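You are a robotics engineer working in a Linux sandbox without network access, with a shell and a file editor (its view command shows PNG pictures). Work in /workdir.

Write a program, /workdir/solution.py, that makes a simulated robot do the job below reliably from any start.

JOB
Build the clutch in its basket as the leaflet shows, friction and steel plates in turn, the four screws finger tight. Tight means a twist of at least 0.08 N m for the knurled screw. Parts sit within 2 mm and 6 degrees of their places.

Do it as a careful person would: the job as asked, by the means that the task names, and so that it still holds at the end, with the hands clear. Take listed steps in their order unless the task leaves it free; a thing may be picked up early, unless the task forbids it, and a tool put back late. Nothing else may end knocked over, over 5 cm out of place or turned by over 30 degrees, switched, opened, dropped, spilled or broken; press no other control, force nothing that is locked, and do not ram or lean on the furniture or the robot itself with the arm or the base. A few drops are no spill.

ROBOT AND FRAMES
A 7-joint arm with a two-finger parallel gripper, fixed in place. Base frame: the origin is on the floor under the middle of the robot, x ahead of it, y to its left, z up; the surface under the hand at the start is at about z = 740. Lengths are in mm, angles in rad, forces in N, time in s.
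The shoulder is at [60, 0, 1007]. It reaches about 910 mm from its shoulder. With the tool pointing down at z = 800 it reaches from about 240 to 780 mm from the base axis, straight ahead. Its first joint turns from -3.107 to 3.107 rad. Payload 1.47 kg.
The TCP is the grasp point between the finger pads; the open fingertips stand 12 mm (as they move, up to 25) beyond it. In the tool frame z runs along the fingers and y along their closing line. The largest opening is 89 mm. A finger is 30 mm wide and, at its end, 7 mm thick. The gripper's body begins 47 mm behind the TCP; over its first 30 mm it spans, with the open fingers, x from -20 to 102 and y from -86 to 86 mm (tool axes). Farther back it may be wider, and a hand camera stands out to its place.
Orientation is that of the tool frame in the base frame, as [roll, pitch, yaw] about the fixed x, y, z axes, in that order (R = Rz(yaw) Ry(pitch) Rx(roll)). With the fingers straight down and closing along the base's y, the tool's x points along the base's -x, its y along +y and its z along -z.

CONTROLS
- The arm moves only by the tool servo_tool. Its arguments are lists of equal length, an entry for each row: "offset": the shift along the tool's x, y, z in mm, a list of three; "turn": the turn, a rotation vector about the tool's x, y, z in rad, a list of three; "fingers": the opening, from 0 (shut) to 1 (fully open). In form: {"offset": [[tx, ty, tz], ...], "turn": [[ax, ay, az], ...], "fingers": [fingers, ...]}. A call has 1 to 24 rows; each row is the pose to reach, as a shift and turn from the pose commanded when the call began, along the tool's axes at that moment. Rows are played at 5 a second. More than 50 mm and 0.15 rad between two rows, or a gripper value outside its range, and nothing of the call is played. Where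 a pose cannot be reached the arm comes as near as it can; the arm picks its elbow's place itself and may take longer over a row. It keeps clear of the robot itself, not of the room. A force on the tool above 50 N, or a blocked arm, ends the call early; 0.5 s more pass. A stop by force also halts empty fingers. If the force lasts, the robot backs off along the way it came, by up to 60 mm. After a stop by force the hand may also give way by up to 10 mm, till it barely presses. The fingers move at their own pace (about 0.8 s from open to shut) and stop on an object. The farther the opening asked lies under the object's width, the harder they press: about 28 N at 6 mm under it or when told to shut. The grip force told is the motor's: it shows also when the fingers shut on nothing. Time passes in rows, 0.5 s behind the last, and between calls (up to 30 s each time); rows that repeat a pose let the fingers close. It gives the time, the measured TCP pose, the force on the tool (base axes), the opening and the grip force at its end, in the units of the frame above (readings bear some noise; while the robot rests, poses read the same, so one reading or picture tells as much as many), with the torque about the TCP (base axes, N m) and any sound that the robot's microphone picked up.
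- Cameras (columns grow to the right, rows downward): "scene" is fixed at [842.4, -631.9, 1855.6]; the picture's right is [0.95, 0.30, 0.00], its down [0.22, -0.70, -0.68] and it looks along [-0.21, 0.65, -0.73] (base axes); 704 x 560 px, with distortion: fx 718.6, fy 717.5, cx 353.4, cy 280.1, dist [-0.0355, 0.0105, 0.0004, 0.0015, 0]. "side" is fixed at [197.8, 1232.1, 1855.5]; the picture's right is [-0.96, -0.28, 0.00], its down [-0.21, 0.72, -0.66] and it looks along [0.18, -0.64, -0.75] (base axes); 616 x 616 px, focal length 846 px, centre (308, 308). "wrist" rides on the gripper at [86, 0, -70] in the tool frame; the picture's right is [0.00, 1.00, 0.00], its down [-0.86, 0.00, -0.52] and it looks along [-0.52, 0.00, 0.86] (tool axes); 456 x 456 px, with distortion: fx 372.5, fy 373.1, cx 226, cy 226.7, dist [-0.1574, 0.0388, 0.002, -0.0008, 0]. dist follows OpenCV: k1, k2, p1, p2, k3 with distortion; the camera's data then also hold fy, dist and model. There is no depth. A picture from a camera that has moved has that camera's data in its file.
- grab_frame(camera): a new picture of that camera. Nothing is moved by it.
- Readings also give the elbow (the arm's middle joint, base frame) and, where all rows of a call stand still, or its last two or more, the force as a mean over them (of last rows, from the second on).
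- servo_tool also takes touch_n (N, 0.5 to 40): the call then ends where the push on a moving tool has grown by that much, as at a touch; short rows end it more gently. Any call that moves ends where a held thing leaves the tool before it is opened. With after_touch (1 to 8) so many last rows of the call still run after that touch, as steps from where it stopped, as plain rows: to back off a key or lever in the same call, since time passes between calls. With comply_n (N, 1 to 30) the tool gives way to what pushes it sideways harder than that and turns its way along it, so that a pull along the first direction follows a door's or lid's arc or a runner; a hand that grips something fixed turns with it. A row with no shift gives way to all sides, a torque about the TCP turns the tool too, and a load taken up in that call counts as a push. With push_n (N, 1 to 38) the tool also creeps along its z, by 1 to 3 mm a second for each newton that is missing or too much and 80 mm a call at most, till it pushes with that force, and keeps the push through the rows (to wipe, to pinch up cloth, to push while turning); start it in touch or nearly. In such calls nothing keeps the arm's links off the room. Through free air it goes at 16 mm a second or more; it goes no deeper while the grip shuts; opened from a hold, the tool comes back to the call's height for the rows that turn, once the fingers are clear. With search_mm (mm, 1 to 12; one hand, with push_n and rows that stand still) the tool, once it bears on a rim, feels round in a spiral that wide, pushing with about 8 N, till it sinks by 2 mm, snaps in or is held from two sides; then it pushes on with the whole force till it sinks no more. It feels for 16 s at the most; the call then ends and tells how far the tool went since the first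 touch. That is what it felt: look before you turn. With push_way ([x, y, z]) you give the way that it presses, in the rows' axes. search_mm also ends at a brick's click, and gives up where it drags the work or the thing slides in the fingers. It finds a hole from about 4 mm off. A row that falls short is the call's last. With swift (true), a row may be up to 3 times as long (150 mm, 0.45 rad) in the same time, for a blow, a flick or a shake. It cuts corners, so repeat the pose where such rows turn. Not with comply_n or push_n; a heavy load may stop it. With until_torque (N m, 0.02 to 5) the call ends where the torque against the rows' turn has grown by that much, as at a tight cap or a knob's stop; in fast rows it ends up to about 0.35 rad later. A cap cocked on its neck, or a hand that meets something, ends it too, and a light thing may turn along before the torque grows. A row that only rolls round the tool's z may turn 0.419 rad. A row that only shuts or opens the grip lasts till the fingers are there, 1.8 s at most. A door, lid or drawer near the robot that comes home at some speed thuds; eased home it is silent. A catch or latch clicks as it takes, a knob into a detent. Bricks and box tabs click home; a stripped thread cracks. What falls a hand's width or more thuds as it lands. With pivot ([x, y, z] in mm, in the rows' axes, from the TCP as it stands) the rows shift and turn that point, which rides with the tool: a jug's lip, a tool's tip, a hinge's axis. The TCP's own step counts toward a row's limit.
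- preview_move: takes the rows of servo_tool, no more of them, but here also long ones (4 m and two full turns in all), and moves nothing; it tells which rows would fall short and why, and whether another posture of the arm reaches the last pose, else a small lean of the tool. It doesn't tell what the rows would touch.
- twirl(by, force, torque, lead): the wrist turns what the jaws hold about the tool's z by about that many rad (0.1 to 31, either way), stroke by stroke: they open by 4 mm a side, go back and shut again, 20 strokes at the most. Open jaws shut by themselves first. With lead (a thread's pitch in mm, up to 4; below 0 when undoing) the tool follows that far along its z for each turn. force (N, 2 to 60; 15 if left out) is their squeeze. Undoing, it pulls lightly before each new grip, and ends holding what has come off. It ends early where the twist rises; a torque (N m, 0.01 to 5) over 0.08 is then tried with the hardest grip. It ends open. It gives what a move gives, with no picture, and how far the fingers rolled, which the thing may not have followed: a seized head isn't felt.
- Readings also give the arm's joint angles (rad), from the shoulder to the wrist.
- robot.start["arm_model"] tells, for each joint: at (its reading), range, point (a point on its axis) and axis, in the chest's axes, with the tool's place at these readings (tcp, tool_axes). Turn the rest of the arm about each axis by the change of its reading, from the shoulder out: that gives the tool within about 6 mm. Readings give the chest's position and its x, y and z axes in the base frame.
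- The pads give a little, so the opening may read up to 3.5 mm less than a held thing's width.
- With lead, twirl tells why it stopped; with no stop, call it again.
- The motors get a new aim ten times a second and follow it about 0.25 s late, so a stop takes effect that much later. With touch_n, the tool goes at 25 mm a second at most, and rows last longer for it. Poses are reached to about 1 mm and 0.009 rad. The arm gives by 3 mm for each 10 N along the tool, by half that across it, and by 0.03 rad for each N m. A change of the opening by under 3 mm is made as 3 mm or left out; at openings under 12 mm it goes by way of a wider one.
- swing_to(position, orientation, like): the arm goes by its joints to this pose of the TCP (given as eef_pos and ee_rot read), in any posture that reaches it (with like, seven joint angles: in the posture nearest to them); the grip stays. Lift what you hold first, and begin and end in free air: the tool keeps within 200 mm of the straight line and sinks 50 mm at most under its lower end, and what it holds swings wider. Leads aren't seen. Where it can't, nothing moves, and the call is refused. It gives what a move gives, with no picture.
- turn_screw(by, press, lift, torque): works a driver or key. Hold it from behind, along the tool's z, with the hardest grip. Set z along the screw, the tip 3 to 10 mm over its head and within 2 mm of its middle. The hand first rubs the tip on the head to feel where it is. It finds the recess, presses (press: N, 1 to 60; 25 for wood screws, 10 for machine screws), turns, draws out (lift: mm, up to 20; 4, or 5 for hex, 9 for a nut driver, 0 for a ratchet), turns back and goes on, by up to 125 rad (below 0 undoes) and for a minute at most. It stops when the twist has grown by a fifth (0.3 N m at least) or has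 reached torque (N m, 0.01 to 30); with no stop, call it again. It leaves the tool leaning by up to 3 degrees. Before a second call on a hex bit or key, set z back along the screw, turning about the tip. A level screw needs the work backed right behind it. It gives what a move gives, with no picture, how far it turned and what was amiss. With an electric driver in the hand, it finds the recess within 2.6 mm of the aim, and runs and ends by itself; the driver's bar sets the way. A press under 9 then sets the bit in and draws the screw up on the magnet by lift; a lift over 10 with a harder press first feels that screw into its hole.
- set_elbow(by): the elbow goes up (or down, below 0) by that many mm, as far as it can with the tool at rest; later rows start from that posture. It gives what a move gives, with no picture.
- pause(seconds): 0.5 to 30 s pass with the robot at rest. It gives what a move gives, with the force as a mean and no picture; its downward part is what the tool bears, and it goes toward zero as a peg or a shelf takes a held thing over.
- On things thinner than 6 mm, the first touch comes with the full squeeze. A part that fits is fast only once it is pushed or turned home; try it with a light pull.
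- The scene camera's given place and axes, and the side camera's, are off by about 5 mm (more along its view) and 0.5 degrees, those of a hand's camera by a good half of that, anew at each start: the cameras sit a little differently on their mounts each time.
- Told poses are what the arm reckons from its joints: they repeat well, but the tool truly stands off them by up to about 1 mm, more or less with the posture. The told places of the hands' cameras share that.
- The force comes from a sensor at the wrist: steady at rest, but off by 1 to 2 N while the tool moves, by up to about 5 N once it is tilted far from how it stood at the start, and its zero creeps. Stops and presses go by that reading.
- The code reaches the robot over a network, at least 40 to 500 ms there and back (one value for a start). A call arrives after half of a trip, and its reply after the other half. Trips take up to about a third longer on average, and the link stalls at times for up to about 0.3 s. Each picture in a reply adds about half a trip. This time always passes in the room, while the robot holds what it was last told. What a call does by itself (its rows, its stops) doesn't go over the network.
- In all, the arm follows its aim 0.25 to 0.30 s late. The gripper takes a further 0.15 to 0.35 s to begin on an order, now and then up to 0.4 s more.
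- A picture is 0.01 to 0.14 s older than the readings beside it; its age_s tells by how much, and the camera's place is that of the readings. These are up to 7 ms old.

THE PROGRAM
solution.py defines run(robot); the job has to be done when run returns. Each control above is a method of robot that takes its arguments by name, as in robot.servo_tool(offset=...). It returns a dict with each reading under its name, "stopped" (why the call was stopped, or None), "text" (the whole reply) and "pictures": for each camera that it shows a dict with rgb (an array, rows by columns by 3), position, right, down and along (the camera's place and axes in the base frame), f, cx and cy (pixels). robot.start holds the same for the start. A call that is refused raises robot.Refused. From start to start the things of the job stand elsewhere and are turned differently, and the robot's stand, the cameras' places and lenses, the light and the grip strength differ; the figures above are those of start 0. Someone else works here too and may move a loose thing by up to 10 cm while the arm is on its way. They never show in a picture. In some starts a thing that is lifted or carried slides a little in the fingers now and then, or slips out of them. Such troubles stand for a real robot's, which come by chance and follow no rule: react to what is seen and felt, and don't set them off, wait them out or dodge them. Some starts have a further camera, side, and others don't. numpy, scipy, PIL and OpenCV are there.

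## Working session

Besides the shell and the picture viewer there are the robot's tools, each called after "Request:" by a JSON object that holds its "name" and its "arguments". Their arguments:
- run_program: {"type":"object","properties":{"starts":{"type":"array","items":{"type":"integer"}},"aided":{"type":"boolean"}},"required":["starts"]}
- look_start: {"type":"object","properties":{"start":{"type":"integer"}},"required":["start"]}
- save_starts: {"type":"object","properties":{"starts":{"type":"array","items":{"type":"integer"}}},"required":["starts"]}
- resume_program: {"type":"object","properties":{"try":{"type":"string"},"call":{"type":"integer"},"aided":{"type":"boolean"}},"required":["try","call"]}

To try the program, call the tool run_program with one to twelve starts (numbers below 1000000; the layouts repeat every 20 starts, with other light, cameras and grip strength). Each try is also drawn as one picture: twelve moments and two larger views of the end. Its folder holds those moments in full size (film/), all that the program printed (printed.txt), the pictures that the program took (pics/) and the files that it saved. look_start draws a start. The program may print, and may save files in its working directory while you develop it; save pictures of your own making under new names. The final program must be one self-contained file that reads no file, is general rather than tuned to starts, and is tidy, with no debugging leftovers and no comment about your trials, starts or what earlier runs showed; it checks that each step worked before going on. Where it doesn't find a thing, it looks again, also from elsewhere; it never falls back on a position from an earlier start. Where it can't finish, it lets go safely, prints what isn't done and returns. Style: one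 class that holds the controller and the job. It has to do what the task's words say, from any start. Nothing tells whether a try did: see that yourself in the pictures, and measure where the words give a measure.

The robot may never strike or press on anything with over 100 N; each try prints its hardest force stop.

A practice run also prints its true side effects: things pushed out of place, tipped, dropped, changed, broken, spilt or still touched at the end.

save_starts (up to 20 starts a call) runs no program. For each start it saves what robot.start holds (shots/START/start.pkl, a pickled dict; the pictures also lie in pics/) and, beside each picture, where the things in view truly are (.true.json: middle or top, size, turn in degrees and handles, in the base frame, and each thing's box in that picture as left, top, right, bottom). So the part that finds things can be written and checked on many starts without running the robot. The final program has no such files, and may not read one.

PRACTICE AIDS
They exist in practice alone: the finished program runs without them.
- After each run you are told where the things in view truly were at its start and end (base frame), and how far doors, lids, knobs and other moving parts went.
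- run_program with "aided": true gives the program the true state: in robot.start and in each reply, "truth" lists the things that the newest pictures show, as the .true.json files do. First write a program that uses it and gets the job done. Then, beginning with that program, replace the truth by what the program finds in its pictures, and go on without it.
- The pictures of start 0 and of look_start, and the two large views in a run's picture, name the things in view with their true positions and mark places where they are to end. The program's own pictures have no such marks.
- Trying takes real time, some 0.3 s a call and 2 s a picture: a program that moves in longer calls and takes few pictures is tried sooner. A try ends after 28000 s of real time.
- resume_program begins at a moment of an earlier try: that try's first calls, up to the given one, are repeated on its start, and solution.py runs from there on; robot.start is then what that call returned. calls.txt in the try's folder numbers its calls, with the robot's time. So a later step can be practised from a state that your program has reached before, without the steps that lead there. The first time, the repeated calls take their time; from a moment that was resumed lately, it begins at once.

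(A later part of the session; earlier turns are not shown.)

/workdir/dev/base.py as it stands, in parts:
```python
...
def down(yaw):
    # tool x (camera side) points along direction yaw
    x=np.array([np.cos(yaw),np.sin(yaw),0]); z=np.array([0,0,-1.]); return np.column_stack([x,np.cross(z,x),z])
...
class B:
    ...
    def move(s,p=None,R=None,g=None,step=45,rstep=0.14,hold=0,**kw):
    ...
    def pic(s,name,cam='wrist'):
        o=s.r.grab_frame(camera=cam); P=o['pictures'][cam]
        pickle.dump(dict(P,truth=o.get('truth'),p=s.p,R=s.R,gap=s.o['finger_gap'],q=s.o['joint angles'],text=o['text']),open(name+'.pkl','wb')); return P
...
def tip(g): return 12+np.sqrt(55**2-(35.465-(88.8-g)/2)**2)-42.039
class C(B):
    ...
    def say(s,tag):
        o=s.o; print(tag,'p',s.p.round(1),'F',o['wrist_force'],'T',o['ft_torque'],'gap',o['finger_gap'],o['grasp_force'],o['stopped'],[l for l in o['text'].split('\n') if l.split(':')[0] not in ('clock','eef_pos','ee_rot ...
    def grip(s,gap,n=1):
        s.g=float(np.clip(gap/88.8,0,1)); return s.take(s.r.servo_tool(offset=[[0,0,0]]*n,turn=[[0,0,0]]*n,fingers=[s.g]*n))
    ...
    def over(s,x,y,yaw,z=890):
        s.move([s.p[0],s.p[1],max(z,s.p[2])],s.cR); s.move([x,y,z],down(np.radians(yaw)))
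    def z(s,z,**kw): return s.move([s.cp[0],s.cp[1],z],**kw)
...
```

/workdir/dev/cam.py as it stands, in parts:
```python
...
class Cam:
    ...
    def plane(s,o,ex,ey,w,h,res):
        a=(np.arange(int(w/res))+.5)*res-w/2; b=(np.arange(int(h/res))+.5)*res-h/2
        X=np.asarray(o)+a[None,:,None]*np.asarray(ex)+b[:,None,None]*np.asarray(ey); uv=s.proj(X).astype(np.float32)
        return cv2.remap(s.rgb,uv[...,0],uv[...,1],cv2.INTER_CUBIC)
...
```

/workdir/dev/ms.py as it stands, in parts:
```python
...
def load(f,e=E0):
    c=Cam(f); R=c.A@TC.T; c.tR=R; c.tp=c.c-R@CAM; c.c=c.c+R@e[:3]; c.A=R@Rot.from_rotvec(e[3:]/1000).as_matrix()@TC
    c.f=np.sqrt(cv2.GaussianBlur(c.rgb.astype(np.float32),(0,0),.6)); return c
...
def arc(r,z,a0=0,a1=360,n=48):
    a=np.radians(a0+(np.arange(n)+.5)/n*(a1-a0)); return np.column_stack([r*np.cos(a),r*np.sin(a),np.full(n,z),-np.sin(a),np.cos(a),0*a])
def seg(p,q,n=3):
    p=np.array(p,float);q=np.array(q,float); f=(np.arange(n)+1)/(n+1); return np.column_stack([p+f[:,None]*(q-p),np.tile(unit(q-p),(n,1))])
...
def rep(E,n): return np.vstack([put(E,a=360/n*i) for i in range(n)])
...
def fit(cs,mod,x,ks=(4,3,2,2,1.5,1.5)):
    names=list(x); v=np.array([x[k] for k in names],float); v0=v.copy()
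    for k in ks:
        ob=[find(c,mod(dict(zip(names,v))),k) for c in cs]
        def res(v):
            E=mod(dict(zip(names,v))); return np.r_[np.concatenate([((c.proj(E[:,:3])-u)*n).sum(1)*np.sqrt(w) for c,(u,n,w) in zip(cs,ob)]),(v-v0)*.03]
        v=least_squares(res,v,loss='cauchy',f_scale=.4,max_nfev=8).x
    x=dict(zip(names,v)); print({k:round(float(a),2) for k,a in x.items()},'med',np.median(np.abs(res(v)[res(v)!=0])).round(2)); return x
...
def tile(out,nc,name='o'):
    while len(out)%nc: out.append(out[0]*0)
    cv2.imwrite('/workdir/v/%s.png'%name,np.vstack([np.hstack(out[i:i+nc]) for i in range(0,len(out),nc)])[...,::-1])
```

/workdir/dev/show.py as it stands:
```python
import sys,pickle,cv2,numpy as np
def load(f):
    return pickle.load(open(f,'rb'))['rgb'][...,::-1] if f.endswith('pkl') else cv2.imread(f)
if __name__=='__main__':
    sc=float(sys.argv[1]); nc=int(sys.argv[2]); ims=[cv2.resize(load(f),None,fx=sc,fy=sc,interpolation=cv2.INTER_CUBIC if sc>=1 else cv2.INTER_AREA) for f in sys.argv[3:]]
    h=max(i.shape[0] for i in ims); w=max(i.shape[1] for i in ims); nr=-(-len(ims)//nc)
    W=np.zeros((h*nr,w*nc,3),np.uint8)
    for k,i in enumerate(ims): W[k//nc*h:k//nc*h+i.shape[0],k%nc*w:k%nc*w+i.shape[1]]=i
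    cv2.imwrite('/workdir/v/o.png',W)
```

Request:
{"name": "run_program", "arguments": {"starts": [0]}}

```text
start 0: the program ran to its end; ended at 122 s after 84 calls; force stops 1, the hardest at 50 N; side effects: none; picture: runs/007_start0/film.png
truly, at the start (base frame, mm): thrust washer middle [503.0, 457.0, 758.0], turned -45.0 degrees; clutch hub middle [473.0, 243.0, 761.0], turned -142.0 degrees; friction plate middle [184.0, 523.0, 757.0], turned -25.0 degrees; steel plate middle [694.0, 108.0, 757.0], turned -46.0 degrees; friction plate middle [283.0, 416.0, 757.0], turned -21.0 degrees; steel plate middle [795.0, 2.0, 757.0], turned -39.0 degrees; friction plate middle [299.0, 629.0, 757.0], turned -17.0 degrees; steel plate middle [908.0, 110.0, 757.0], turned -32.0 degrees; friction plate middle [397.0, 521.0, 757.0], turned -13.0 degrees; push pin middle [726.0, 386.0, 763.0], turned -107.0 degrees; thrust bearing middle [719.0, 317.0, 769.0], turned -45.0 degrees; pressure plate middle [807.0, 216.0, 761.0], turned -41.0 degrees; clutch spring middle [449.0, 345.0, 755.0], turned 54.0 degrees; clutch spring middle [562.0, 434.0, 765.0], turned 96.0 degrees; clutch spring middle [520.0, 292.0, 751.0], turned 139.0 degrees; clutch spring middle [360.0, 268.0, 755.0], turned 86.0 degrees
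truly, at the end (base frame, mm): thrust washer middle [587.0, 361.0, 786.0], turned -45.0 degrees; clutch hub middle [587.0, 361.0, 809.0], turned -135.0 degrees; friction plate middle [185.0, 524.0, 757.0], turned -25.0 degrees; steel plate middle [692.0, 111.0, 757.0], turned -46.0 degrees; friction plate middle [284.0, 416.0, 757.0], turned -21.0 degrees; steel plate middle [794.0, 3.0, 757.0], turned -39.0 degrees; friction plate middle [299.0, 630.0, 757.0], turned -17.0 degrees; steel plate middle [907.0, 110.0, 757.0], turned -32.0 degrees; friction plate middle [399.0, 522.0, 757.0], turned -13.0 degrees; push pin middle [726.0, 386.0, 763.0], turned -107.0 degrees; thrust bearing middle [719.0, 317.0, 769.0], turned -45.0 degrees; pressure plate middle [807.0, 216.0, 761.0], turned -41.0 degrees; clutch spring middle [449.0, 345.0, 755.0], turned 54.0 degrees; clutch spring middle [562.0, 434.0, 765.0], turned 96.0 degrees; clutch spring middle [524.0, 296.0, 749.0], turned 139.0 degrees; clutch spring middle [360.0, 268.0, 755.0], turned 86.0 degrees
stopped in row 13: the force on the tool changed by as much as was asked; the commanded pose now lies on the row's line, as far along as the tool got ['stops so far: 1, the hardest at 50 N', "stopped in row 13: the force on the tool changed by as much as was asked; the commanded pose now lies on the row's line, as far along as the tool got"]
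h search p [587.1 362.8 834.4] F [-0.4, -0.1, -0.4] T [0.07, 0.02, 0.01] gap 64.0 27.7 stopped in row 2: it sank and bears again, or is held from two sides; the commanded pose is now the measured one ['mean force: [-0.12, -1.6, 5.65]', 'the tool went since the first touch: [-0.4, 0.7, -0.7]', 'stops so far: 1, the hardest at 50 N', 'stopped in row 2: it sank and bears again, or is held from two sides; the commanded pose is now the measured one']
SHORT [397. 522. 772.] [398.4  524.15 776.3 ] [1.11, 0.745, -0.143, 1.541, 0.129, 0.862, -0.421]
f0 p [398.4 524.2 776.3] F [0.4, 0.2, 5.0] T [-0.02, 0.06, 0.0] gap 60.0 1.8 None ['stops so far: 1, the hardest at 50 N']
fric p [398.4 524.2 776.3] F [-0.2, 0.0, 0.1] T [0.0, -0.03, 0.0] gap 81.6 0.0 None ['mean force: [-0.17, -0.02, 0.43]', 'stops so far: 1, the hardest at 50 N']
SHORT [397. 522. 860.] [396.   521.45 857.1 ] [1.11, 0.614, -0.145, 1.511, 0.098, 1.023, -0.401]
fric up p [396.  521.4 857.1] F [-0.1, 0.2, 0.4] T [-0.04, -0.02, 0.0] gap 82.0 0.0 None ['stops so far: 1, the hardest at 50 N']
f down p [586.4 360.6 826.8] F [-0.4, -0.1, 0.1] T [0.02, -0.04, 0.0] gap 82.0 0.1 None ['stops so far: 1, the hardest at 50 N']
rel p [587.5 362.4 830.9] F [-0.4, 0.1, 3.0] T [-0.02, 0.01, -0.02] gap 68.0 0.1 None ['mean force: [-0.47, -0.07, 1.92]', 'stops so far: 1, the hardest at 50 N']
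SHORT [694. 109. 772.] [694.4  109.75 776.1 ] [0.421, 0.846, -0.349, 1.405, 0.325, 0.948, -0.771]
s0 p [694.4 109.8 776.1] F [2.0, 0.6, 5.4] T [0.13, 0.13, -0.05] gap 60.0 0.5 None ['stops so far: 1, the hardest at 50 N']
steel p [694.5 108.6 775.4] F [-0.3, -0.1, 0.2] T [0.02, -0.03, 0.01] gap 81.6 0.1 None ['mean force: [-0.34, -0.23, 0.82]', 'stops so far: 1, the hardest at 50 N']
steel up p [692.9 108.6 857.7] F [0.0, 0.1, 0.7] T [0.0, 0.01, -0.01] gap 81.6 0.2 None ['stops so far: 1, the hardest at 50 N']
s down p [586.8 362.  827.5] F [0.0, -0.2, 0.0] T [0.03, 0.01, -0.01] gap 81.6 0.0 None ['stops so far: 1, the hardest at 50 N']
rel p [586.8 362.2 830.9] F [0.5, 0.4, 2.3] T [0.06, -0.06, -0.01] gap 68.0 0.1 None ['mean force: [0.13, -0.05, 1.37]', 'stops so far: 1, the hardest at 50 N']
```

```bash
cd /workdir; head -12 runs/007_start0/printed.txt | cut -c1-900
```

```text
{'stopped': None, 'text': 'would fall short: row 2 (row 2: the arm is stretched; short by 53.0 mm and 0.087 rad; no clear posture reaches the last pose from here; it does with the tool turned by [0.244, -0.471, 0.0] rad about the base axes)', 'would fall short': 'row 2 (row 2: the arm is stretched; short by 53.0 mm and 0.087 rad; no clear posture reaches the last pose from here; it does with the tool turned by [0.244, -0.471, 0.0] rad about the base axes)', 'pictures': {}}
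shaft touch p [586.8 361.8 829.1] F [-0.4, -0.5, 0.8] T [0.05, 0.01, 0.0] gap 2.4 0.1 stopped in row 11: the force on the tool changed by as much as was asked; the commanded pose now lies on the row's line, as far along as the tool got ["stopped in row 11: the force on the tool changed by as much as was asked; the commanded pose now lies on the row's line, as far along as the tool got"]
  p [587.  362.  829.1] F [-0.1, -0.2, 0.3] T [0.02, 0.0, 0.0] gap 2.4 0.1 None ['mean force: [-0.19, -0.32, 0.35]']
804.6856275149096
floor touch p [606.9 342.4 828.5] F [-0.5, -0.4, 0.9] T [0.02, -0.02, 0.01] gap 40.4 0.3 stopped in row 4: the force on the tool changed by as much as was asked; the commanded pose now lies on the row's line, as far along as the tool got ['stops so far: 1, the hardest at 50 N', "stopped in row 4: the force on the tool changed by as much as was asked; the commanded pose now lies on the row's line, as far along as the tool got"]
804.7049979659695
w0 p [503.  459.2 779.6] F [-0.2, 0.0, 0.2] T [0.01, -0.03, 0.0] gap 48.4 0.1 None ['stops so far: 1, the hardest at 50 N']
washer p [502.5 459.  779.6] F [0.4, 0.0, 1.7] T [0.0, -0.04, 0.01] gap 37.9 23.8 None ['mean force: [-0.16, -0.13, 0.27]', 'stops so far: 1, the hardest at 50 N']
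w down p [587.  362.  808.7] F [0.1, 0.1, 0.6] T [-0.01, -0.01, 0.01] gap 37.9 24.0 stopped in row 11: the force on the tool changed by as much as was asked; the commanded pose now lies on the row's line, as far along as the tool got ['stops so far: 1, the hardest at 50 N', "stopped in row 11: the force on the tool changed by as much as was asked; the commanded pose now lies on the row's line, as far along as the tool got"]
h0 p [474.1 243.8 788. ] F [0.0, -0.2, 0.5] T [0.04, 0.01, 0.01] gap 74.0 0.1 None ['stops so far: 1, the hardest at 50 N']
hub p [473.4 243.6 787.5] F [-0.4, -0.3, 0.2] T [0.06, 0.04, 0.0] gap 64.0 28.3 None ['mean force: [-0.45, -0.22, 0.39]', 'stops so far: 1, the hardest at 50 N']
hub up p [473.1 243.6 900.4] F [0.0, -0.1, -2.3] T [0.02, 0.0, 0.0] gap 64.0 27.9 None ['mean force: [-0.06, -0.11, -2.26]', 'stops so far: 1, the hardest at 50 N']
```

```bash
cd /workdir; cat runs/007_start0/calls.txt | tr '\n' ';' | cut -c1-2400; cat > dev/e1.py <<'EOF'
def run(robot):
    b=C(robot); X,Y=586.8,361.75
    b.grip(66); b.over(397.3,522.3,-13.2+135); b.pic('f0'); b.z(754.3+tip(73)); b.say('f0'); b.grip(78,2); b.say('fric'); b.pic('f1'); b.z(860); b.say('fric up'); b.pic('f2')
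    b.over(X,Y,44.6+45); b.z(845); b.pic('f3'); b.z(828,touch_n=3,step=1); b.say('f down'); b.z(b.p[2]+2); b.pic('f4'); b.grip(68,2); b.say('rel'); b.z(880); b.pic('f5')
    b.grip(64); b.over(693.85,109.0,-46.6); b.z(754.3+tip(73)); b.say('s0'); b.grip(78,2); b.say('steel'); b.pic('s1'); b.z(860); b.say('steel up'); b.pic('s2')
    b.over(X,Y,44.6); b.z(845); b.pic('s3'); b.z(828,touch_n=3,step=1); b.say('s down'); b.z(b.p[2]+2); b.pic('s4'); b.grip(68,2); b.say('rel'); b.z(880); b.pic('s5')
EOF
sed -i "s/o\['stopped'\],\[l for l in/(o['stopped'] or '')[:60],[l[:70] for l in/; s/and not l.startswith('joints allow')/and not l.startswith(('joints allow','stop'))/" dev/base.py
cat dev/base.py dev/e1.py > solution.py
```

```text
1 3.0 s servo_tool;2 3.2 s preview_move;3 4.8 s servo_tool;4 7.6 s servo_tool;5 9.8 s servo_tool;6 10.8 s servo_tool;7 13.7 s servo_tool;8 14.8 s pause;9 15.9 s servo_tool;10 16.9 s servo_tool;11 17.9 s servo_tool;12 19.3 s servo_tool;13 20.5 s servo_tool;14 21.9 s servo_tool;15 23.5 s servo_tool;16 25.5 s servo_tool;17 26.5 s servo_tool;18 29.5 s servo_tool;19 31.5 s servo_tool;20 34.0 s servo_tool;21 35.0 s servo_tool;22 35.1 s grab_frame;23 36.7 s servo_tool;24 38.7 s servo_tool;25 39.8 s servo_tool;26 39.8 s grab_frame;27 43.0 s servo_tool;28 43.8 s servo_tool;29 45.3 s servo_tool;30 46.4 s servo_tool;31 46.5 s grab_frame;32 47.9 s servo_tool;33 48.7 s servo_tool;34 50.9 s servo_tool;35 52.1 s servo_tool;36 53.8 s servo_tool;37 55.1 s servo_tool;38 56.2 s servo_tool;39 56.3 s grab_frame;40 57.1 s servo_tool;41 58.5 s servo_tool;42 59.5 s servo_tool;43 59.6 s grab_frame;44 63.2 s servo_tool;45 73.4 s servo_tool;46 74.7 s servo_tool;47 75.8 s servo_tool;48 75.9 s grab_frame;49 77.2 s servo_tool;50 78.0 s servo_tool;51 79.9 s servo_tool;52 81.1 s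 servo_tool;53 83.1 s servo_tool;54 83.2 s grab_frame;55 84.4 s servo_tool;56 84.5 s grab_frame;57 86.2 s servo_tool;58 88.0 s servo_tool;59 89.6 s servo_tool;60 89.7 s grab_frame;61 95.2 s servo_tool;62 96.0 s servo_tool;63 96.1 s grab_frame;64 97.6 s servo_tool;65 98.6 s servo_tool;66 98.8 s grab_frame;67 100.0 s servo_tool;68 100.8 s servo_tool;69 103.8 s servo_tool;70 105.7 s servo_tool;71 108.3 s servo_tool;72 108.4 s grab_frame;73 109.6 s servo_tool;74 109.7 s grab_frame;75 110.6 s servo_tool;76 112.6 s servo_tool;77 113.7 s servo_tool;78 113.7 s grab_frame;79 118.0 s servo_tool;80 118.8 s servo_tool;81 118.9 s grab_frame;82 120.6 s servo_tool;83 121.6 s servo_tool;84 121.7 s grab_frame;
```

Request:
{"name": "resume_program", "arguments": {"try": "007_start0", "call": 48}}

```text
start 0: the program ran to its end; ended at 124 s after 37 calls; force stops 1, the hardest at 50 N; side effects: none; picture: runs/008_start0/film.png
truly, at the start (base frame, mm): thrust washer middle [503.0, 457.0, 758.0], turned -45.0 degrees; clutch hub middle [473.0, 243.0, 761.0], turned -142.0 degrees; friction plate middle [184.0, 523.0, 757.0], turned -25.0 degrees; steel plate middle [694.0, 108.0, 757.0], turned -46.0 degrees; friction plate middle [283.0, 416.0, 757.0], turned -21.0 degrees; steel plate middle [795.0, 2.0, 757.0], turned -39.0 degrees; friction plate middle [299.0, 629.0, 757.0], turned -17.0 degrees; steel plate middle [908.0, 110.0, 757.0], turned -32.0 degrees; friction plate middle [397.0, 521.0, 757.0], turned -13.0 degrees; push pin middle [726.0, 386.0, 763.0], turned -107.0 degrees; thrust bearing middle [719.0, 317.0, 769.0], turned -45.0 degrees; pressure plate middle [807.0, 216.0, 761.0], turned -41.0 degrees; clutch spring middle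 [449.0, 345.0, 755.0], turned 54.0 degrees; clutch spring middle [562.0, 434.0, 765.0], turned 96.0 degrees; clutch spring middle [520.0, 292.0, 751.0], turned 139.0 degrees; clutch spring middle [360.0, 268.0, 755.0], turned 86.0 degrees
truly, at the end (base frame, mm): thrust washer middle [587.0, 361.0, 786.0], turned -45.0 degrees; clutch hub middle [587.0, 360.0, 809.0], turned -135.0 degrees; friction plate middle [183.0, 524.0, 757.0], turned -25.0 degrees; steel plate middle [693.0, 108.0, 757.0], turned -46.0 degrees; friction plate middle [282.0, 417.0, 757.0], turned -21.0 degrees; steel plate middle [795.0, 2.0, 757.0], turned -39.0 degrees; friction plate middle [298.0, 630.0, 757.0], turned -17.0 degrees; steel plate middle [908.0, 110.0, 757.0], turned -32.0 degrees; friction plate middle [587.0, 360.0, 793.0], turned -45.0 degrees; push pin middle [726.0, 386.0, 763.0], turned -107.0 degrees; thrust bearing middle [719.0, 317.0, 769.0], turned -45.0 degrees; pressure plate middle [807.0, 216.0, 761.0], turned -41.0 degrees; clutch spring middle [449.0, 345.0, 755.0], turned 54.0 degrees; clutch spring middle [562.0, 434.0, 765.0], turned 96.0 degrees; clutch spring middle [524.0, 296.0, 749.0], turned 139.0 degrees; clutch spring middle [360.0, 268.0, 755.0], turned 86.0 degrees
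f0 p [396.7 523.6 771.4] F [0.0, 0.0, 0.3] T [0.0, 0.0, 0.01] gap 65.5 0.1  []
fric p [396.3 523.4 771.7] F [-0.1, -0.1, -0.1] T [0.01, -0.01, 0.0] gap 77.2 0.1  ['mean force: [0.06, -0.17, -0.01]']
fric up p [396.6 520.8 858.5] F [0.1, 0.2, -0.8] T [-0.04, 0.02, -0.01] gap 77.2 0.1  []
f down p [586.5 362.2 828.2] F [-0.1, 0.1, 0.1] T [0.0, -0.02, 0.0] gap 77.2 0.2  []
rel p [587.1 361.4 831.3] F [0.0, 0.4, 2.3] T [0.04, 0.0, -0.01] gap 67.2 0.4  ['mean force: [-0.32, 0.19, 1.22]']
s0 p [694.3 109.  772.6] F [-0.4, -0.2, 0.2] T [0.03, -0.04, -0.01] gap 64.0 0.1  []
steel p [694.4 109.2 773.6] F [0.1, 0.1, 2.3] T [0.03, 0.0, -0.01] gap 78.5 0.1  ['mean force: [-0.28, -0.09, 1.48]']
steel up p [693.3 108.  857.4] F [-0.3, -0.3, -0.5] T [0.04, -0.02, -0.02] gap 78.0 0.1  []
s down p [586.7 362.  828.5] F [-0.1, -0.4, 0.3] T [0.06, 0.0, -0.01] gap 78.0 0.1  []
rel p [586.8 362.2 830.9] F [0.2, 0.5, 1.7] T [0.11, 0.02, -0.02] gap 68.4 1.1  ['mean force: [-0.13, 0.13, 0.98]']
```

```bash
cd /workdir; R=runs/008_start0; python3 dev/show.py 1.0 3 $R/{f1,f2,f4,f5,s1,s2}.pkl
```

```text
(no output)
```

View /workdir/v/o.png

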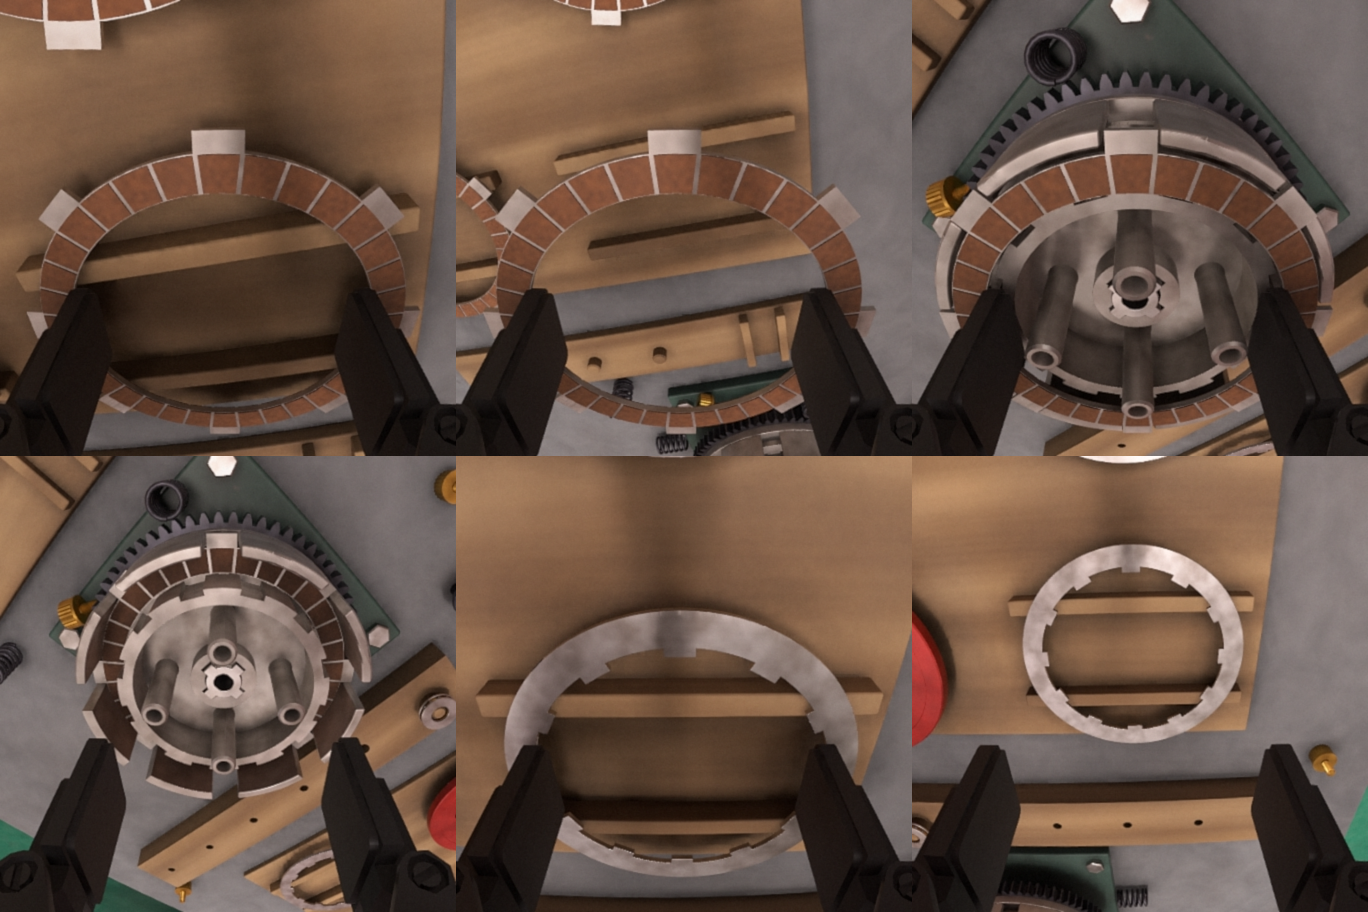

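```bash
cd /workdir; cat > dev/e1.py <<'EOF'
def run(robot):
    b=C(robot); X,Y=586.8,361.75
    b.grip(66); b.over(693.85,109.0,-46.6); b.z(752.5+tip(75)); b.say('s0')
    for g in (71,74,77,80,84,88): b.grip(g,2); b.say('steel %d'%g)
    b.pic('s1'); b.z(860); b.say('steel up'); b.pic('s2')
    b.over(X,Y,44.6); b.z(845); b.pic('s3'); b.z(828,touch_n=3,step=1); b.say('s down'); b.z(b.p[2]+2); b.pic('s4'); b.grip(b.o['finger_gap']-4,2); b.say('rel'); b.z(880); b.pic('s5')
    b.grip(70); b.over(283.3,417.2,-21+135+22.5); b.pic('f0'); b.z(753+tip(77)); b.say('f0')
    for g in (75,78,81,84,88): b.grip(g,2); b.say('fric %d'%g)
    b.pic('f1'); b.z(860); b.say('fric up'); b.pic('f2')
    b.over(X,Y,44.6+22.5); b.z(845); b.pic('f3'); b.z(828,touch_n=3,step=1); b.say('f down'); b.z(b.p[2]+2); b.pic('f4'); b.grip(b.o['finger_gap']-4,2); b.say('rel'); b.z(880); b.pic('f5')
EOF
cat dev/base.py dev/e1.py > solution.py; sed -n 17,20p runs/008_start0/calls.txt; grep -n grab runs/008_start0/calls.txt | tr '\n' ';'
```

```text
17 26.5 s servo_tool
18 29.5 s servo_tool
19 31.5 s servo_tool
20 34.0 s servo_tool
22:22 35.1 s grab_frame;26:26 39.8 s grab_frame;31:31 46.5 s grab_frame;39:39 56.3 s grab_frame;43:43 59.6 s grab_frame;48:48 75.9 s grab_frame;52:52 79.9 s grab_frame;55:55 82.9 s grab_frame;57:57 84.1 s grab_frame;61:61 89.6 s grab_frame;64:64 95.4 s grab_frame;67:67 98.0 s grab_frame;73:73 108.1 s grab_frame;75:75 109.3 s grab_frame;79:79 115.1 s grab_frame;82:82 120.1 s grab_frame;85:85 123.5 s grab_frame;
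```

Request:
{"name": "resume_program", "arguments": {"try": "008_start0", "call": 67}}

```text
start 0: the program ran to its end; ended at 158 s after 46 calls; force stops 0; side effects: none; picture: runs/009_start0/film.png
truly, at the start (base frame, mm): thrust washer middle [503.0, 457.0, 758.0], turned -45.0 degrees; clutch hub middle [473.0, 243.0, 761.0], turned -142.0 degrees; friction plate middle [184.0, 523.0, 757.0], turned -25.0 degrees; steel plate middle [694.0, 108.0, 757.0], turned -46.0 degrees; friction plate middle [283.0, 416.0, 757.0], turned -21.0 degrees; steel plate middle [795.0, 2.0, 757.0], turned -39.0 degrees; friction plate middle [299.0, 629.0, 757.0], turned -17.0 degrees; steel plate middle [908.0, 110.0, 757.0], turned -32.0 degrees; friction plate middle [397.0, 521.0, 757.0], turned -13.0 degrees; push pin middle [726.0, 386.0, 763.0], turned -107.0 degrees; thrust bearing middle [719.0, 317.0, 769.0], turned -45.0 degrees; pressure plate middle [807.0, 216.0, 761.0], turned -41.0 degrees; clutch spring middle [449.0, 345.0, 755.0], turned 54.0 degrees; clutch spring middle [562.0, 434.0, 765.0], turned 96.0 degrees; clutch spring middle [520.0, 292.0, 751.0], turned 139.0 degrees; clutch spring middle [360.0, 268.0, 755.0], turned 86.0 degrees
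truly, at the end (base frame, mm): clutch hub middle [587.0, 361.0, 809.0], turned -135.0 degrees; friction plate middle [183.0, 524.0, 757.0], turned -25.0 degrees; steel plate middle [586.0, 361.0, 796.0], turned 45.0 degrees; friction plate middle [587.0, 360.0, 799.0], turned -90.0 degrees; steel plate middle [795.0, 2.0, 757.0], turned -39.0 degrees; friction plate middle [298.0, 630.0, 757.0], turned -17.0 degrees; steel plate middle [908.0, 110.0, 757.0], turned -32.0 degrees; friction plate middle [587.0, 361.0, 794.0], turned -45.0 degrees; push pin middle [726.0, 386.0, 763.0], turned -107.0 degrees; thrust bearing middle [719.0, 317.0, 769.0], turned -45.0 degrees; pressure plate middle [807.0, 216.0, 761.0], turned -41.0 degrees; clutch spring middle [449.0, 345.0, 755.0], turned 54.0 degrees; clutch spring middle [562.0, 434.0, 765.0], turned 96.0 degrees; clutch spring middle [524.0, 296.0, 749.0], turned 139.0 degrees; clutch spring middle [360.0, 268.0, 755.0], turned 86.0 degrees; knurled screw middle [366.0, 210.0, 751.0], turned -98.0 degrees
s0 p [694.2 108.6 770.3] F [-0.2, -0.2, 0.1] T [0.03, -0.02, -0.01] gap 67.2 0.1  []
steel 71 p [694.2 108.6 770.2] F [-0.2, -0.1, 0.3] T [0.02, -0.03, -0.01] gap 71.2 0.1  ['mean force: [-0.25, -0.1, 0.23]']
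steel 74 p [694.5 107.8 770.3] F [-0.4, 0.0, 0.0] T [0.0, -0.06, -0.01] gap 73.6 0.1  ['mean force: [-0.29, -0.09, 0.01]']
steel 77 p [694.4 107.8 769.9] F [-0.1, 0.0, -0.4] T [0.02, -0.01, -0.01] gap 77.2 0.0  ['mean force: [-0.17, -0.07, -0.19]']
steel 80 p [694.4 108.2 769.7] F [-0.1, 0.0, -0.3] T [0.01, -0.01, -0.01] gap 79.6 0.0  ['mean force: [-0.11, 0.02, -0.28]']
steel 84 p [694.4 108.2 769.5] F [-0.2, -0.1, -0.2] T [0.02, -0.03, -0.01] gap 84.0 0.1  ['mean force: [-0.09, -0.02, -0.28]']
steel 88 p [694.4 108.2 769.4] F [-0.2, -0.1, -0.3] T [0.03, -0.01, -0.01] gap 88.8 0.1  ['mean force: [-0.1, -0.02, -0.28]']
steel up p [692.9 108.6 860.2] F [-0.3, -0.1, -0.3] T [0.03, -0.03, 0.01] gap 88.8 0.0  []
s down p [585.6 361.6 826.6] F [0.1, -0.1, 0.0] T [0.02, 0.02, 0.0] gap 88.8 0.1  []
rel p [586.7 361.6 828.8] F [-0.1, -0.3, 0.2] T [0.06, 0.01, 0.0] gap 84.8 0.0  ['mean force: [-0.04, -0.2, 0.19]']
f0 p [283.7 417.4 770. ] F [0.0, -0.1, 0.0] T [0.02, 0.0, 0.01] gap 70.0 0.1  []
fric 75 p [283.2 416.8 769.5] F [-0.1, -0.3, -0.1] T [0.04, -0.01, 0.0] gap 74.4 0.1  ['mean force: [-0.22, -0.29, 0.0]']
fric 78 p [283.2 416.8 769.4] F [-0.3, -0.3, -0.2] T [0.04, -0.04, 0.01] gap 78.0 0.1  ['mean force: [-0.2, -0.28, -0.07]']
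fric 81 p [283.2 416.8 769.3] F [-0.1, -0.2, -0.1] T [0.03, 0.0, 0.0] gap 80.4 0.1  ['mean force: [-0.22, -0.3, -0.08]']
fric 84 p [283.2 416.8 769.2] F [-0.3, -0.3, -0.2] T [0.03, -0.03, 0.0] gap 84.8 0.1  ['mean force: [-0.23, -0.31, -0.05]']
fric 88 p [283.2 416.8 769.1] F [-0.3, -0.3, 0.0] T [0.05, -0.03, 0.0] gap 89.2 0.1  ['mean force: [-0.24, -0.28, -0.05]']
fric up p [283.3 416.6 860.7] F [0.1, -0.3, -0.1] T [0.03, -0.01, 0.0] gap 89.2 0.1  []
f down p [587.  361.8 827.9] F [-0.2, -0.3, -0.1] T [0.05, -0.03, 0.0] gap 89.2 0.1  []
rel p [586.8 362.  830.1] F [-0.2, -0.3, 0.0] T [0.05, -0.02, 0.01] gap 85.6 0.1  ['mean force: [-0.27, -0.29, 0.13]']
```

```bash
cd /workdir; R=runs/009_start0; python3 dev/show.py 1.0 4 $R/{s1,s2,s4,s5,f1,f2,f4,f5}.pkl
```

```text
(no output)
```

View /workdir/v/o.png

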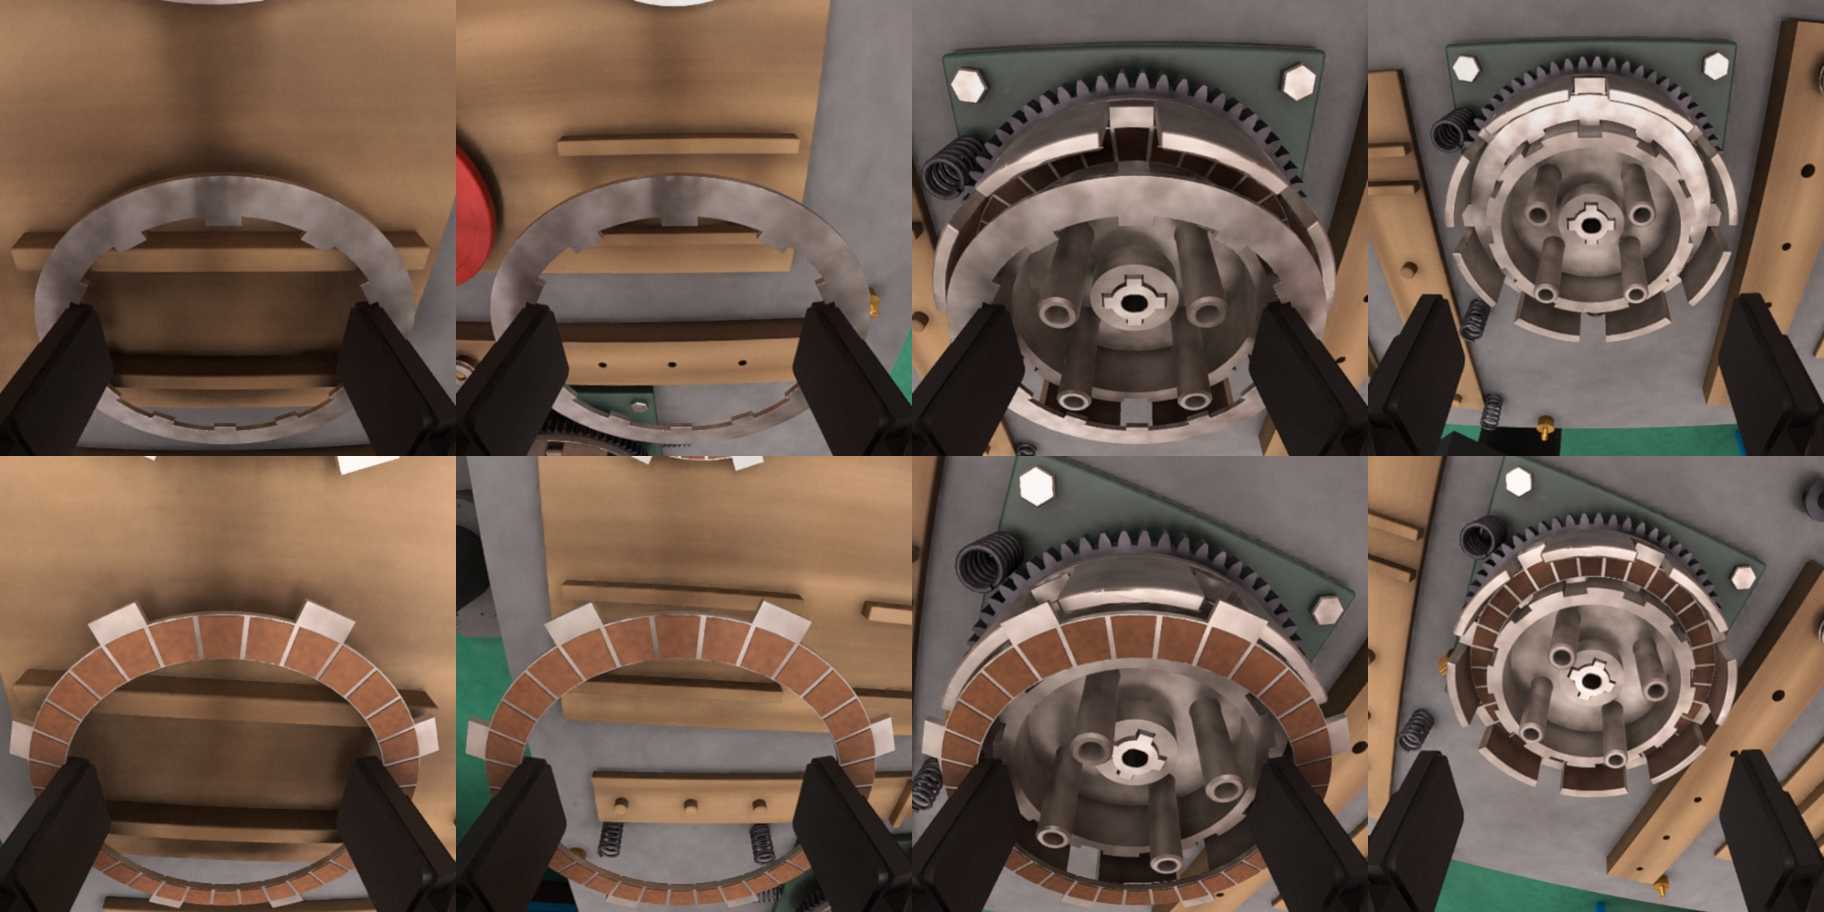

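```bash
cd /workdir; cat > /tmp/t.py <<'EOF'
import sys; sys.path.insert(0,'dev')
from ms import *
def intool(f):
    c=load(f); c.A=c.tR.T@c.A; c.c=c.tR.T@(c.c-c.tp); return c
def grid(c,o,ex,ey,w,res,g=5):
    im=c.plane(o,ex,ey,w,w,res).astype(np.float32); im=(255*(im/255)**.5).astype(np.uint8); n=im.shape[0]
    for k in np.arange(-int(w/2/g),int(w/2/g)+1):
        for l in np.arange(-int(w/2/g),int(w/2/g)+1):
            i=int(round((k*g+w/2)/res-.5)); j=int(round((l*g+w/2)/res-.5))
            if 0<=i<n-1 and 0<=j<n-1: im[j:j+2,i:i+2]=(0,255,0) if k and l else (0,0,255)
    return im
out=[]
for f in ['runs/008_start0/f0.pkl','runs/009_start0/s5.pkl','runs/009_start0/s4.pkl']:
    c=intool(f); g=c.P['gap']; print(g,tip(g)); out.append(grid(c,[0,g/2,0],[1,0,0],[0,0,1],60,.125))
for f in ['runs/006_start0/fing0.pkl','runs/009_start0/s5.pkl','runs/009_start0/s4.pkl']:
    c=intool(f); g=c.P['gap']; out.append(grid(c,[15,0 if g<5 else 40,10],[0,1,0],[0,0,1],40,.125*2/3))
tile(out,3)
def steel(z=0):
    ri,rg,ro,w=46.26,43.6,56.54,4.32; ai=np.degrees(np.arcsin(w/ri))
    return np.vstack([rep(np.vstack([arc(ri,z,ai+2,28-ai,3),seg([rg,-w,z],[rg,w,z])]+[seg([rg,s*w,z],[ri,s*w,z],1) for s in(1,-1)]),12),arc(ro,z)])
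def fric(z=0):
    ro,ri,rg,w=57.3,46.1,62.5,6.18; ai=np.degrees(np.arcsin(w/ro))
    return np.vstack([rep(np.vstack([arc(ro,z,ai+2,43-ai,5),seg([rg,-w,z],[rg,w,z])]+[seg([rg,s*w,z],[ro,s*w,z],2) for s in(1,-1)]),8),arc(ri,z)])
def six(E):
    def m(x):
        R=Rot.from_euler('zyx',[x['a'],x['b'],x['c']],degrees=True).as_matrix(); return np.column_stack([E[:,:3]@R.T+[x['x'],x['y'],x['z']],E[:,3:]@R.T])
    return m
for f,E,a,z in [('008_start0/f1',fric(),0,13.5),('008_start0/f4',fric(),0,13.5)]+[('009_start0/'+n,steel(),0,10) for n in('s1','s2','s4')]+[('009_start0/'+n,fric(),22.5,10) for n in('f1','f2','f4')]:
    c=intool('runs/'+f+'.pkl'); print(f,c.P['gap'],c.tp,end=' '); fit([c],six(E),dict(x=0,y=0,z=z,a=a,b=0,c=0),ks=(12,8,6,4,3,2,2))
EOF
python3 /tmp/t.py
```

```text
65.5 19.53766563011272
84.8 13.608379932820704
88.8 11.99947969420397
008_start0/f1 77.2 [396.02 523.47 771.8 ] {'x': -0.33, 'y': -0.0, 'z': 13.29, 'a': -0.08, 'b': -0.31, 'c': -0.34} med 0.22
008_start0/f4 77.2 [586.34 361.62 830.4 ] {'x': -0.23, 'y': 0.25, 'z': 13.26, 'a': -0.18, 'b': 0.08, 'c': -0.21} med 0.2
009_start0/s1 88.8 [694.08 107.61 769.22] {'x': 1.14, 'y': 0.67, 'z': 8.97, 'a': 1.57, 'b': 4.39, 'c': 0.95} med 0.27
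009_start0/s2 88.8 [693.64 108.55 861.01] {'x': -1.74, 'y': 0.66, 'z': 5.55, 'a': 0.56, 'b': 0.48, 'c': 0.02} med 0.27
009_start0/s4 88.8 [586.75 361.39 828.62] {'x': -0.92, 'y': 1.26, 'z': 7.74, 'a': -0.78, 'b': 3.4, 'c': 1.85} med 0.58
009_start0/f1 89.2 [282.65 416.89 769.18] {'x': 0.97, 'y': 0.6, 'z': 4.79, 'a': 22.53, 'b': -1.79, 'c': 0.01} med 0.29
009_start0/f2 89.2 [282.75 417.23 861.48] {'x': 0.92, 'y': 0.3, 'z': 7.7, 'a': 23.04, 'b': 1.21, 'c': 1.15} med 0.37
009_start0/f4 89.2 [586.83 362.19 830.15] {'x': 0.71, 'y': 0.12, 'z': 8.09, 'a': 23.06, 'b': -0.03, 'c': 2.76} med 0.47
```

View /workdir/v/o.png

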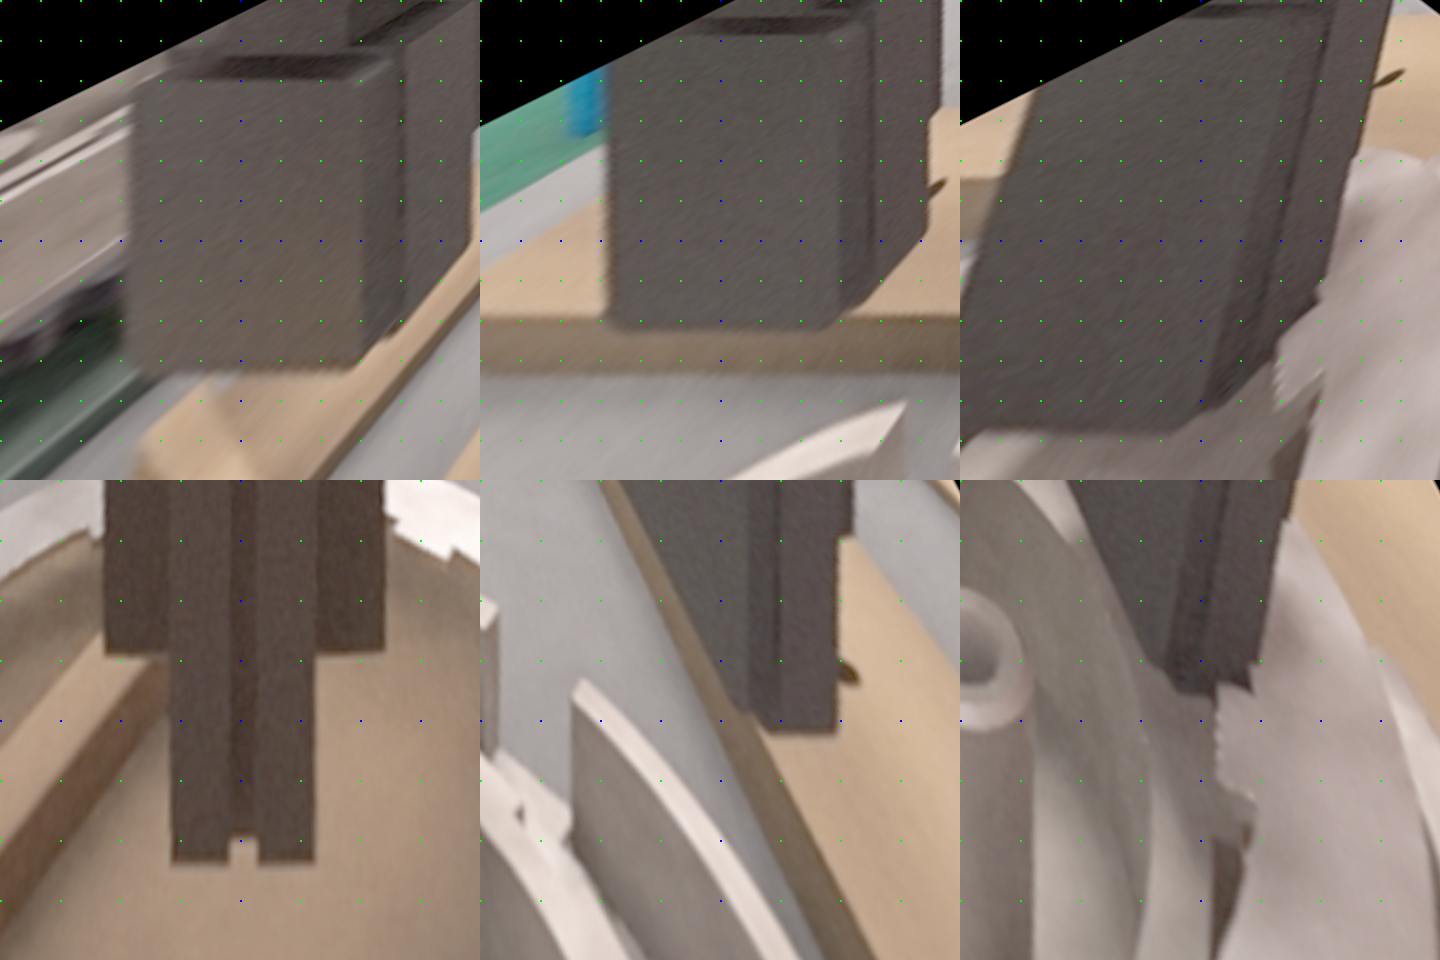

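```bash
cd /workdir; cat >> dev/base.py <<'EOF'
def ori(yaw,t=0): return down(np.radians(yaw))@Rot.from_rotvec([0,np.radians(t),0]).as_matrix()
def corner_hold(t,depth,gap):
    # tool-frame point at the middle of the finger's cut by a level plane `depth` above its lowest point
    R=ori(0,t); a=np.linspace(0,np.pi/2,12); T=tip(gap)
    o=np.vstack([[[-15,0,-20]],np.column_stack([-11.5-3.5*np.cos(a),0*a,T-3.5+3.5*np.sin(a)]),np.column_stack([11.5+3.5*np.sin(a),0*a,T-3.5+3.5*np.cos(a)]),[[15,0,-20]]])
    w=o@R.T; i=w[:,2].argmin(); z=w[i,2]+depth
    x0=np.interp(z,w[i::-1,2],w[i::-1,0]); x1=np.interp(z,w[i:,2],w[i:,0])
    return R.T@[(x0+x1)/2,0,z],(x1-x0)/2
def at(b,X,R,h,dz=0,**kw): return b.move(np.array(X,float)+[0,0,dz]-R@h,R,**kw)
def hov(b,X,R,h,z=900):
    b.move([b.p[0],b.p[1],max(z,b.p[2])],b.cR); p=np.array(X,float)-R@h; b.move([p[0],p[1],z],R)
EOF
cat > dev/e1.py <<'EOF'
def run(robot):
    b=C(robot); X,Y=586.8,361.75
    def plate(n,x,y,a,yaw,t,steel,put):
        h,w=corner_hold(t,4,79); rr=np.sqrt(46.2**2-w*w); g0=2*(rr-7); h,w=corner_hold(t,4,g0+4); print(n,h,w,g0)
        R=ori(yaw,t); b.grip(g0-9); hov(b,[x,y,756.3],R,h,840); b.pic(n+'0'); at(b,[x,y,756.3],R,h,12); at(b,[x,y,756.3],R,h,2.0,touch_n=3,step=4); b.say('dn')
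        b.grip(g0-3); at(b,[x,y,756.3],R,h,0,g=(g0+5)/88.8,hold=2); b.say('grip'); b.pic(n+'1'); at(b,[x,y,756.3],R,h,40); b.say('up'); 
        R=ori(put,t); b.move(b.p*[.9,.9,1]+[0,0,40]); hov(b,[X,Y,0],R,h,880); at(b,[X,Y,830],R,h); b.pic(n+'2'); at(b,[X,Y,812],R,h,touch_n=3,step=1); b.say('touch'); print((b.p+R@h)); b.move(b.p+[0,0,2.5],R); b.pic(n+'3')
        b.grip(g0-3,2); b.say('rel'); b.move(b.p+[0,0,50],R); b.pic(n+'4')
    plate('a',908,110.8,-32,-32+15+45+0,42,1,44.6-30+30*1+0)
EOF
sed -i 's/-32+15+45+0,42,1,44.6-30+30\*1+0/-32+15+30,42,1,44.6-15/' dev/e1.py
cat >> dev/e1.py <<'EOF'
    plate('b',183.5,524.6,-25,-25+135+22.5,0,0,44.6+22.5)
    plate('c',795,2.8,-39,-39+15+60,15,1,44.6+15)
    plate('d',298.3,630.8,-17,-17+135+22.5,0,0,44.6+22.5)
    R=ori(28,18); h=np.array([-3,0,17.]); b.grip(30); hov(b,[726,386.8,776],R,h,850); b.pic('p0'); at(b,[726,386.8,776],R,h); b.pic('p1'); b.grip(4,2); b.say('pin'); at(b,[726,386.8,776],R,h,70); b.pic('p2')
    hov(b,[X,Y,0],R,h,900); at(b,[X,Y,850],R,h); b.pic('p3'); at(b,[X,Y,820],R,h,touch_n=4,step=2); b.say('pin down'); print(b.p+R@h); b.grip(20); b.move(b.p+[0,0,40],R); b.pic('p4')
    R=ori(25,15); h,w=corner_hold(15,3.5,24); h[0]=-4; print(h); b.grip(36); hov(b,[719.2,318.2,768.8],R,h,850); at(b,[719.2,318.2,768.8],R,h,8); at(b,[719.2,318.2,768.8],R,h,0,touch_n=3,step=2); b.say('b0'); b.move(b.p+[0,0,.5],R); b.grip(18,2); b.say('bear'); b.move(b.p+[0,0,60],R); b.pic('q1')
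    R=ori(44.6,15); hov(b,[X,Y,0],R,h,900); at(b,[X,Y,850],R,h); b.pic('q2'); at(b,[X,Y,808],R,h,touch_n=4,step=2); b.say('bear down'); print(b.p+R@h); b.move(b.p+[0,0,1],R); b.grip(28); b.move(b.p+[0,0,50],R); b.pic('q3')
EOF
cat dev/base.py dev/e1.py > solution.py; tail -1 runs/009_start0/calls.txt
```

```text
113 158.4 s grab_frame
```

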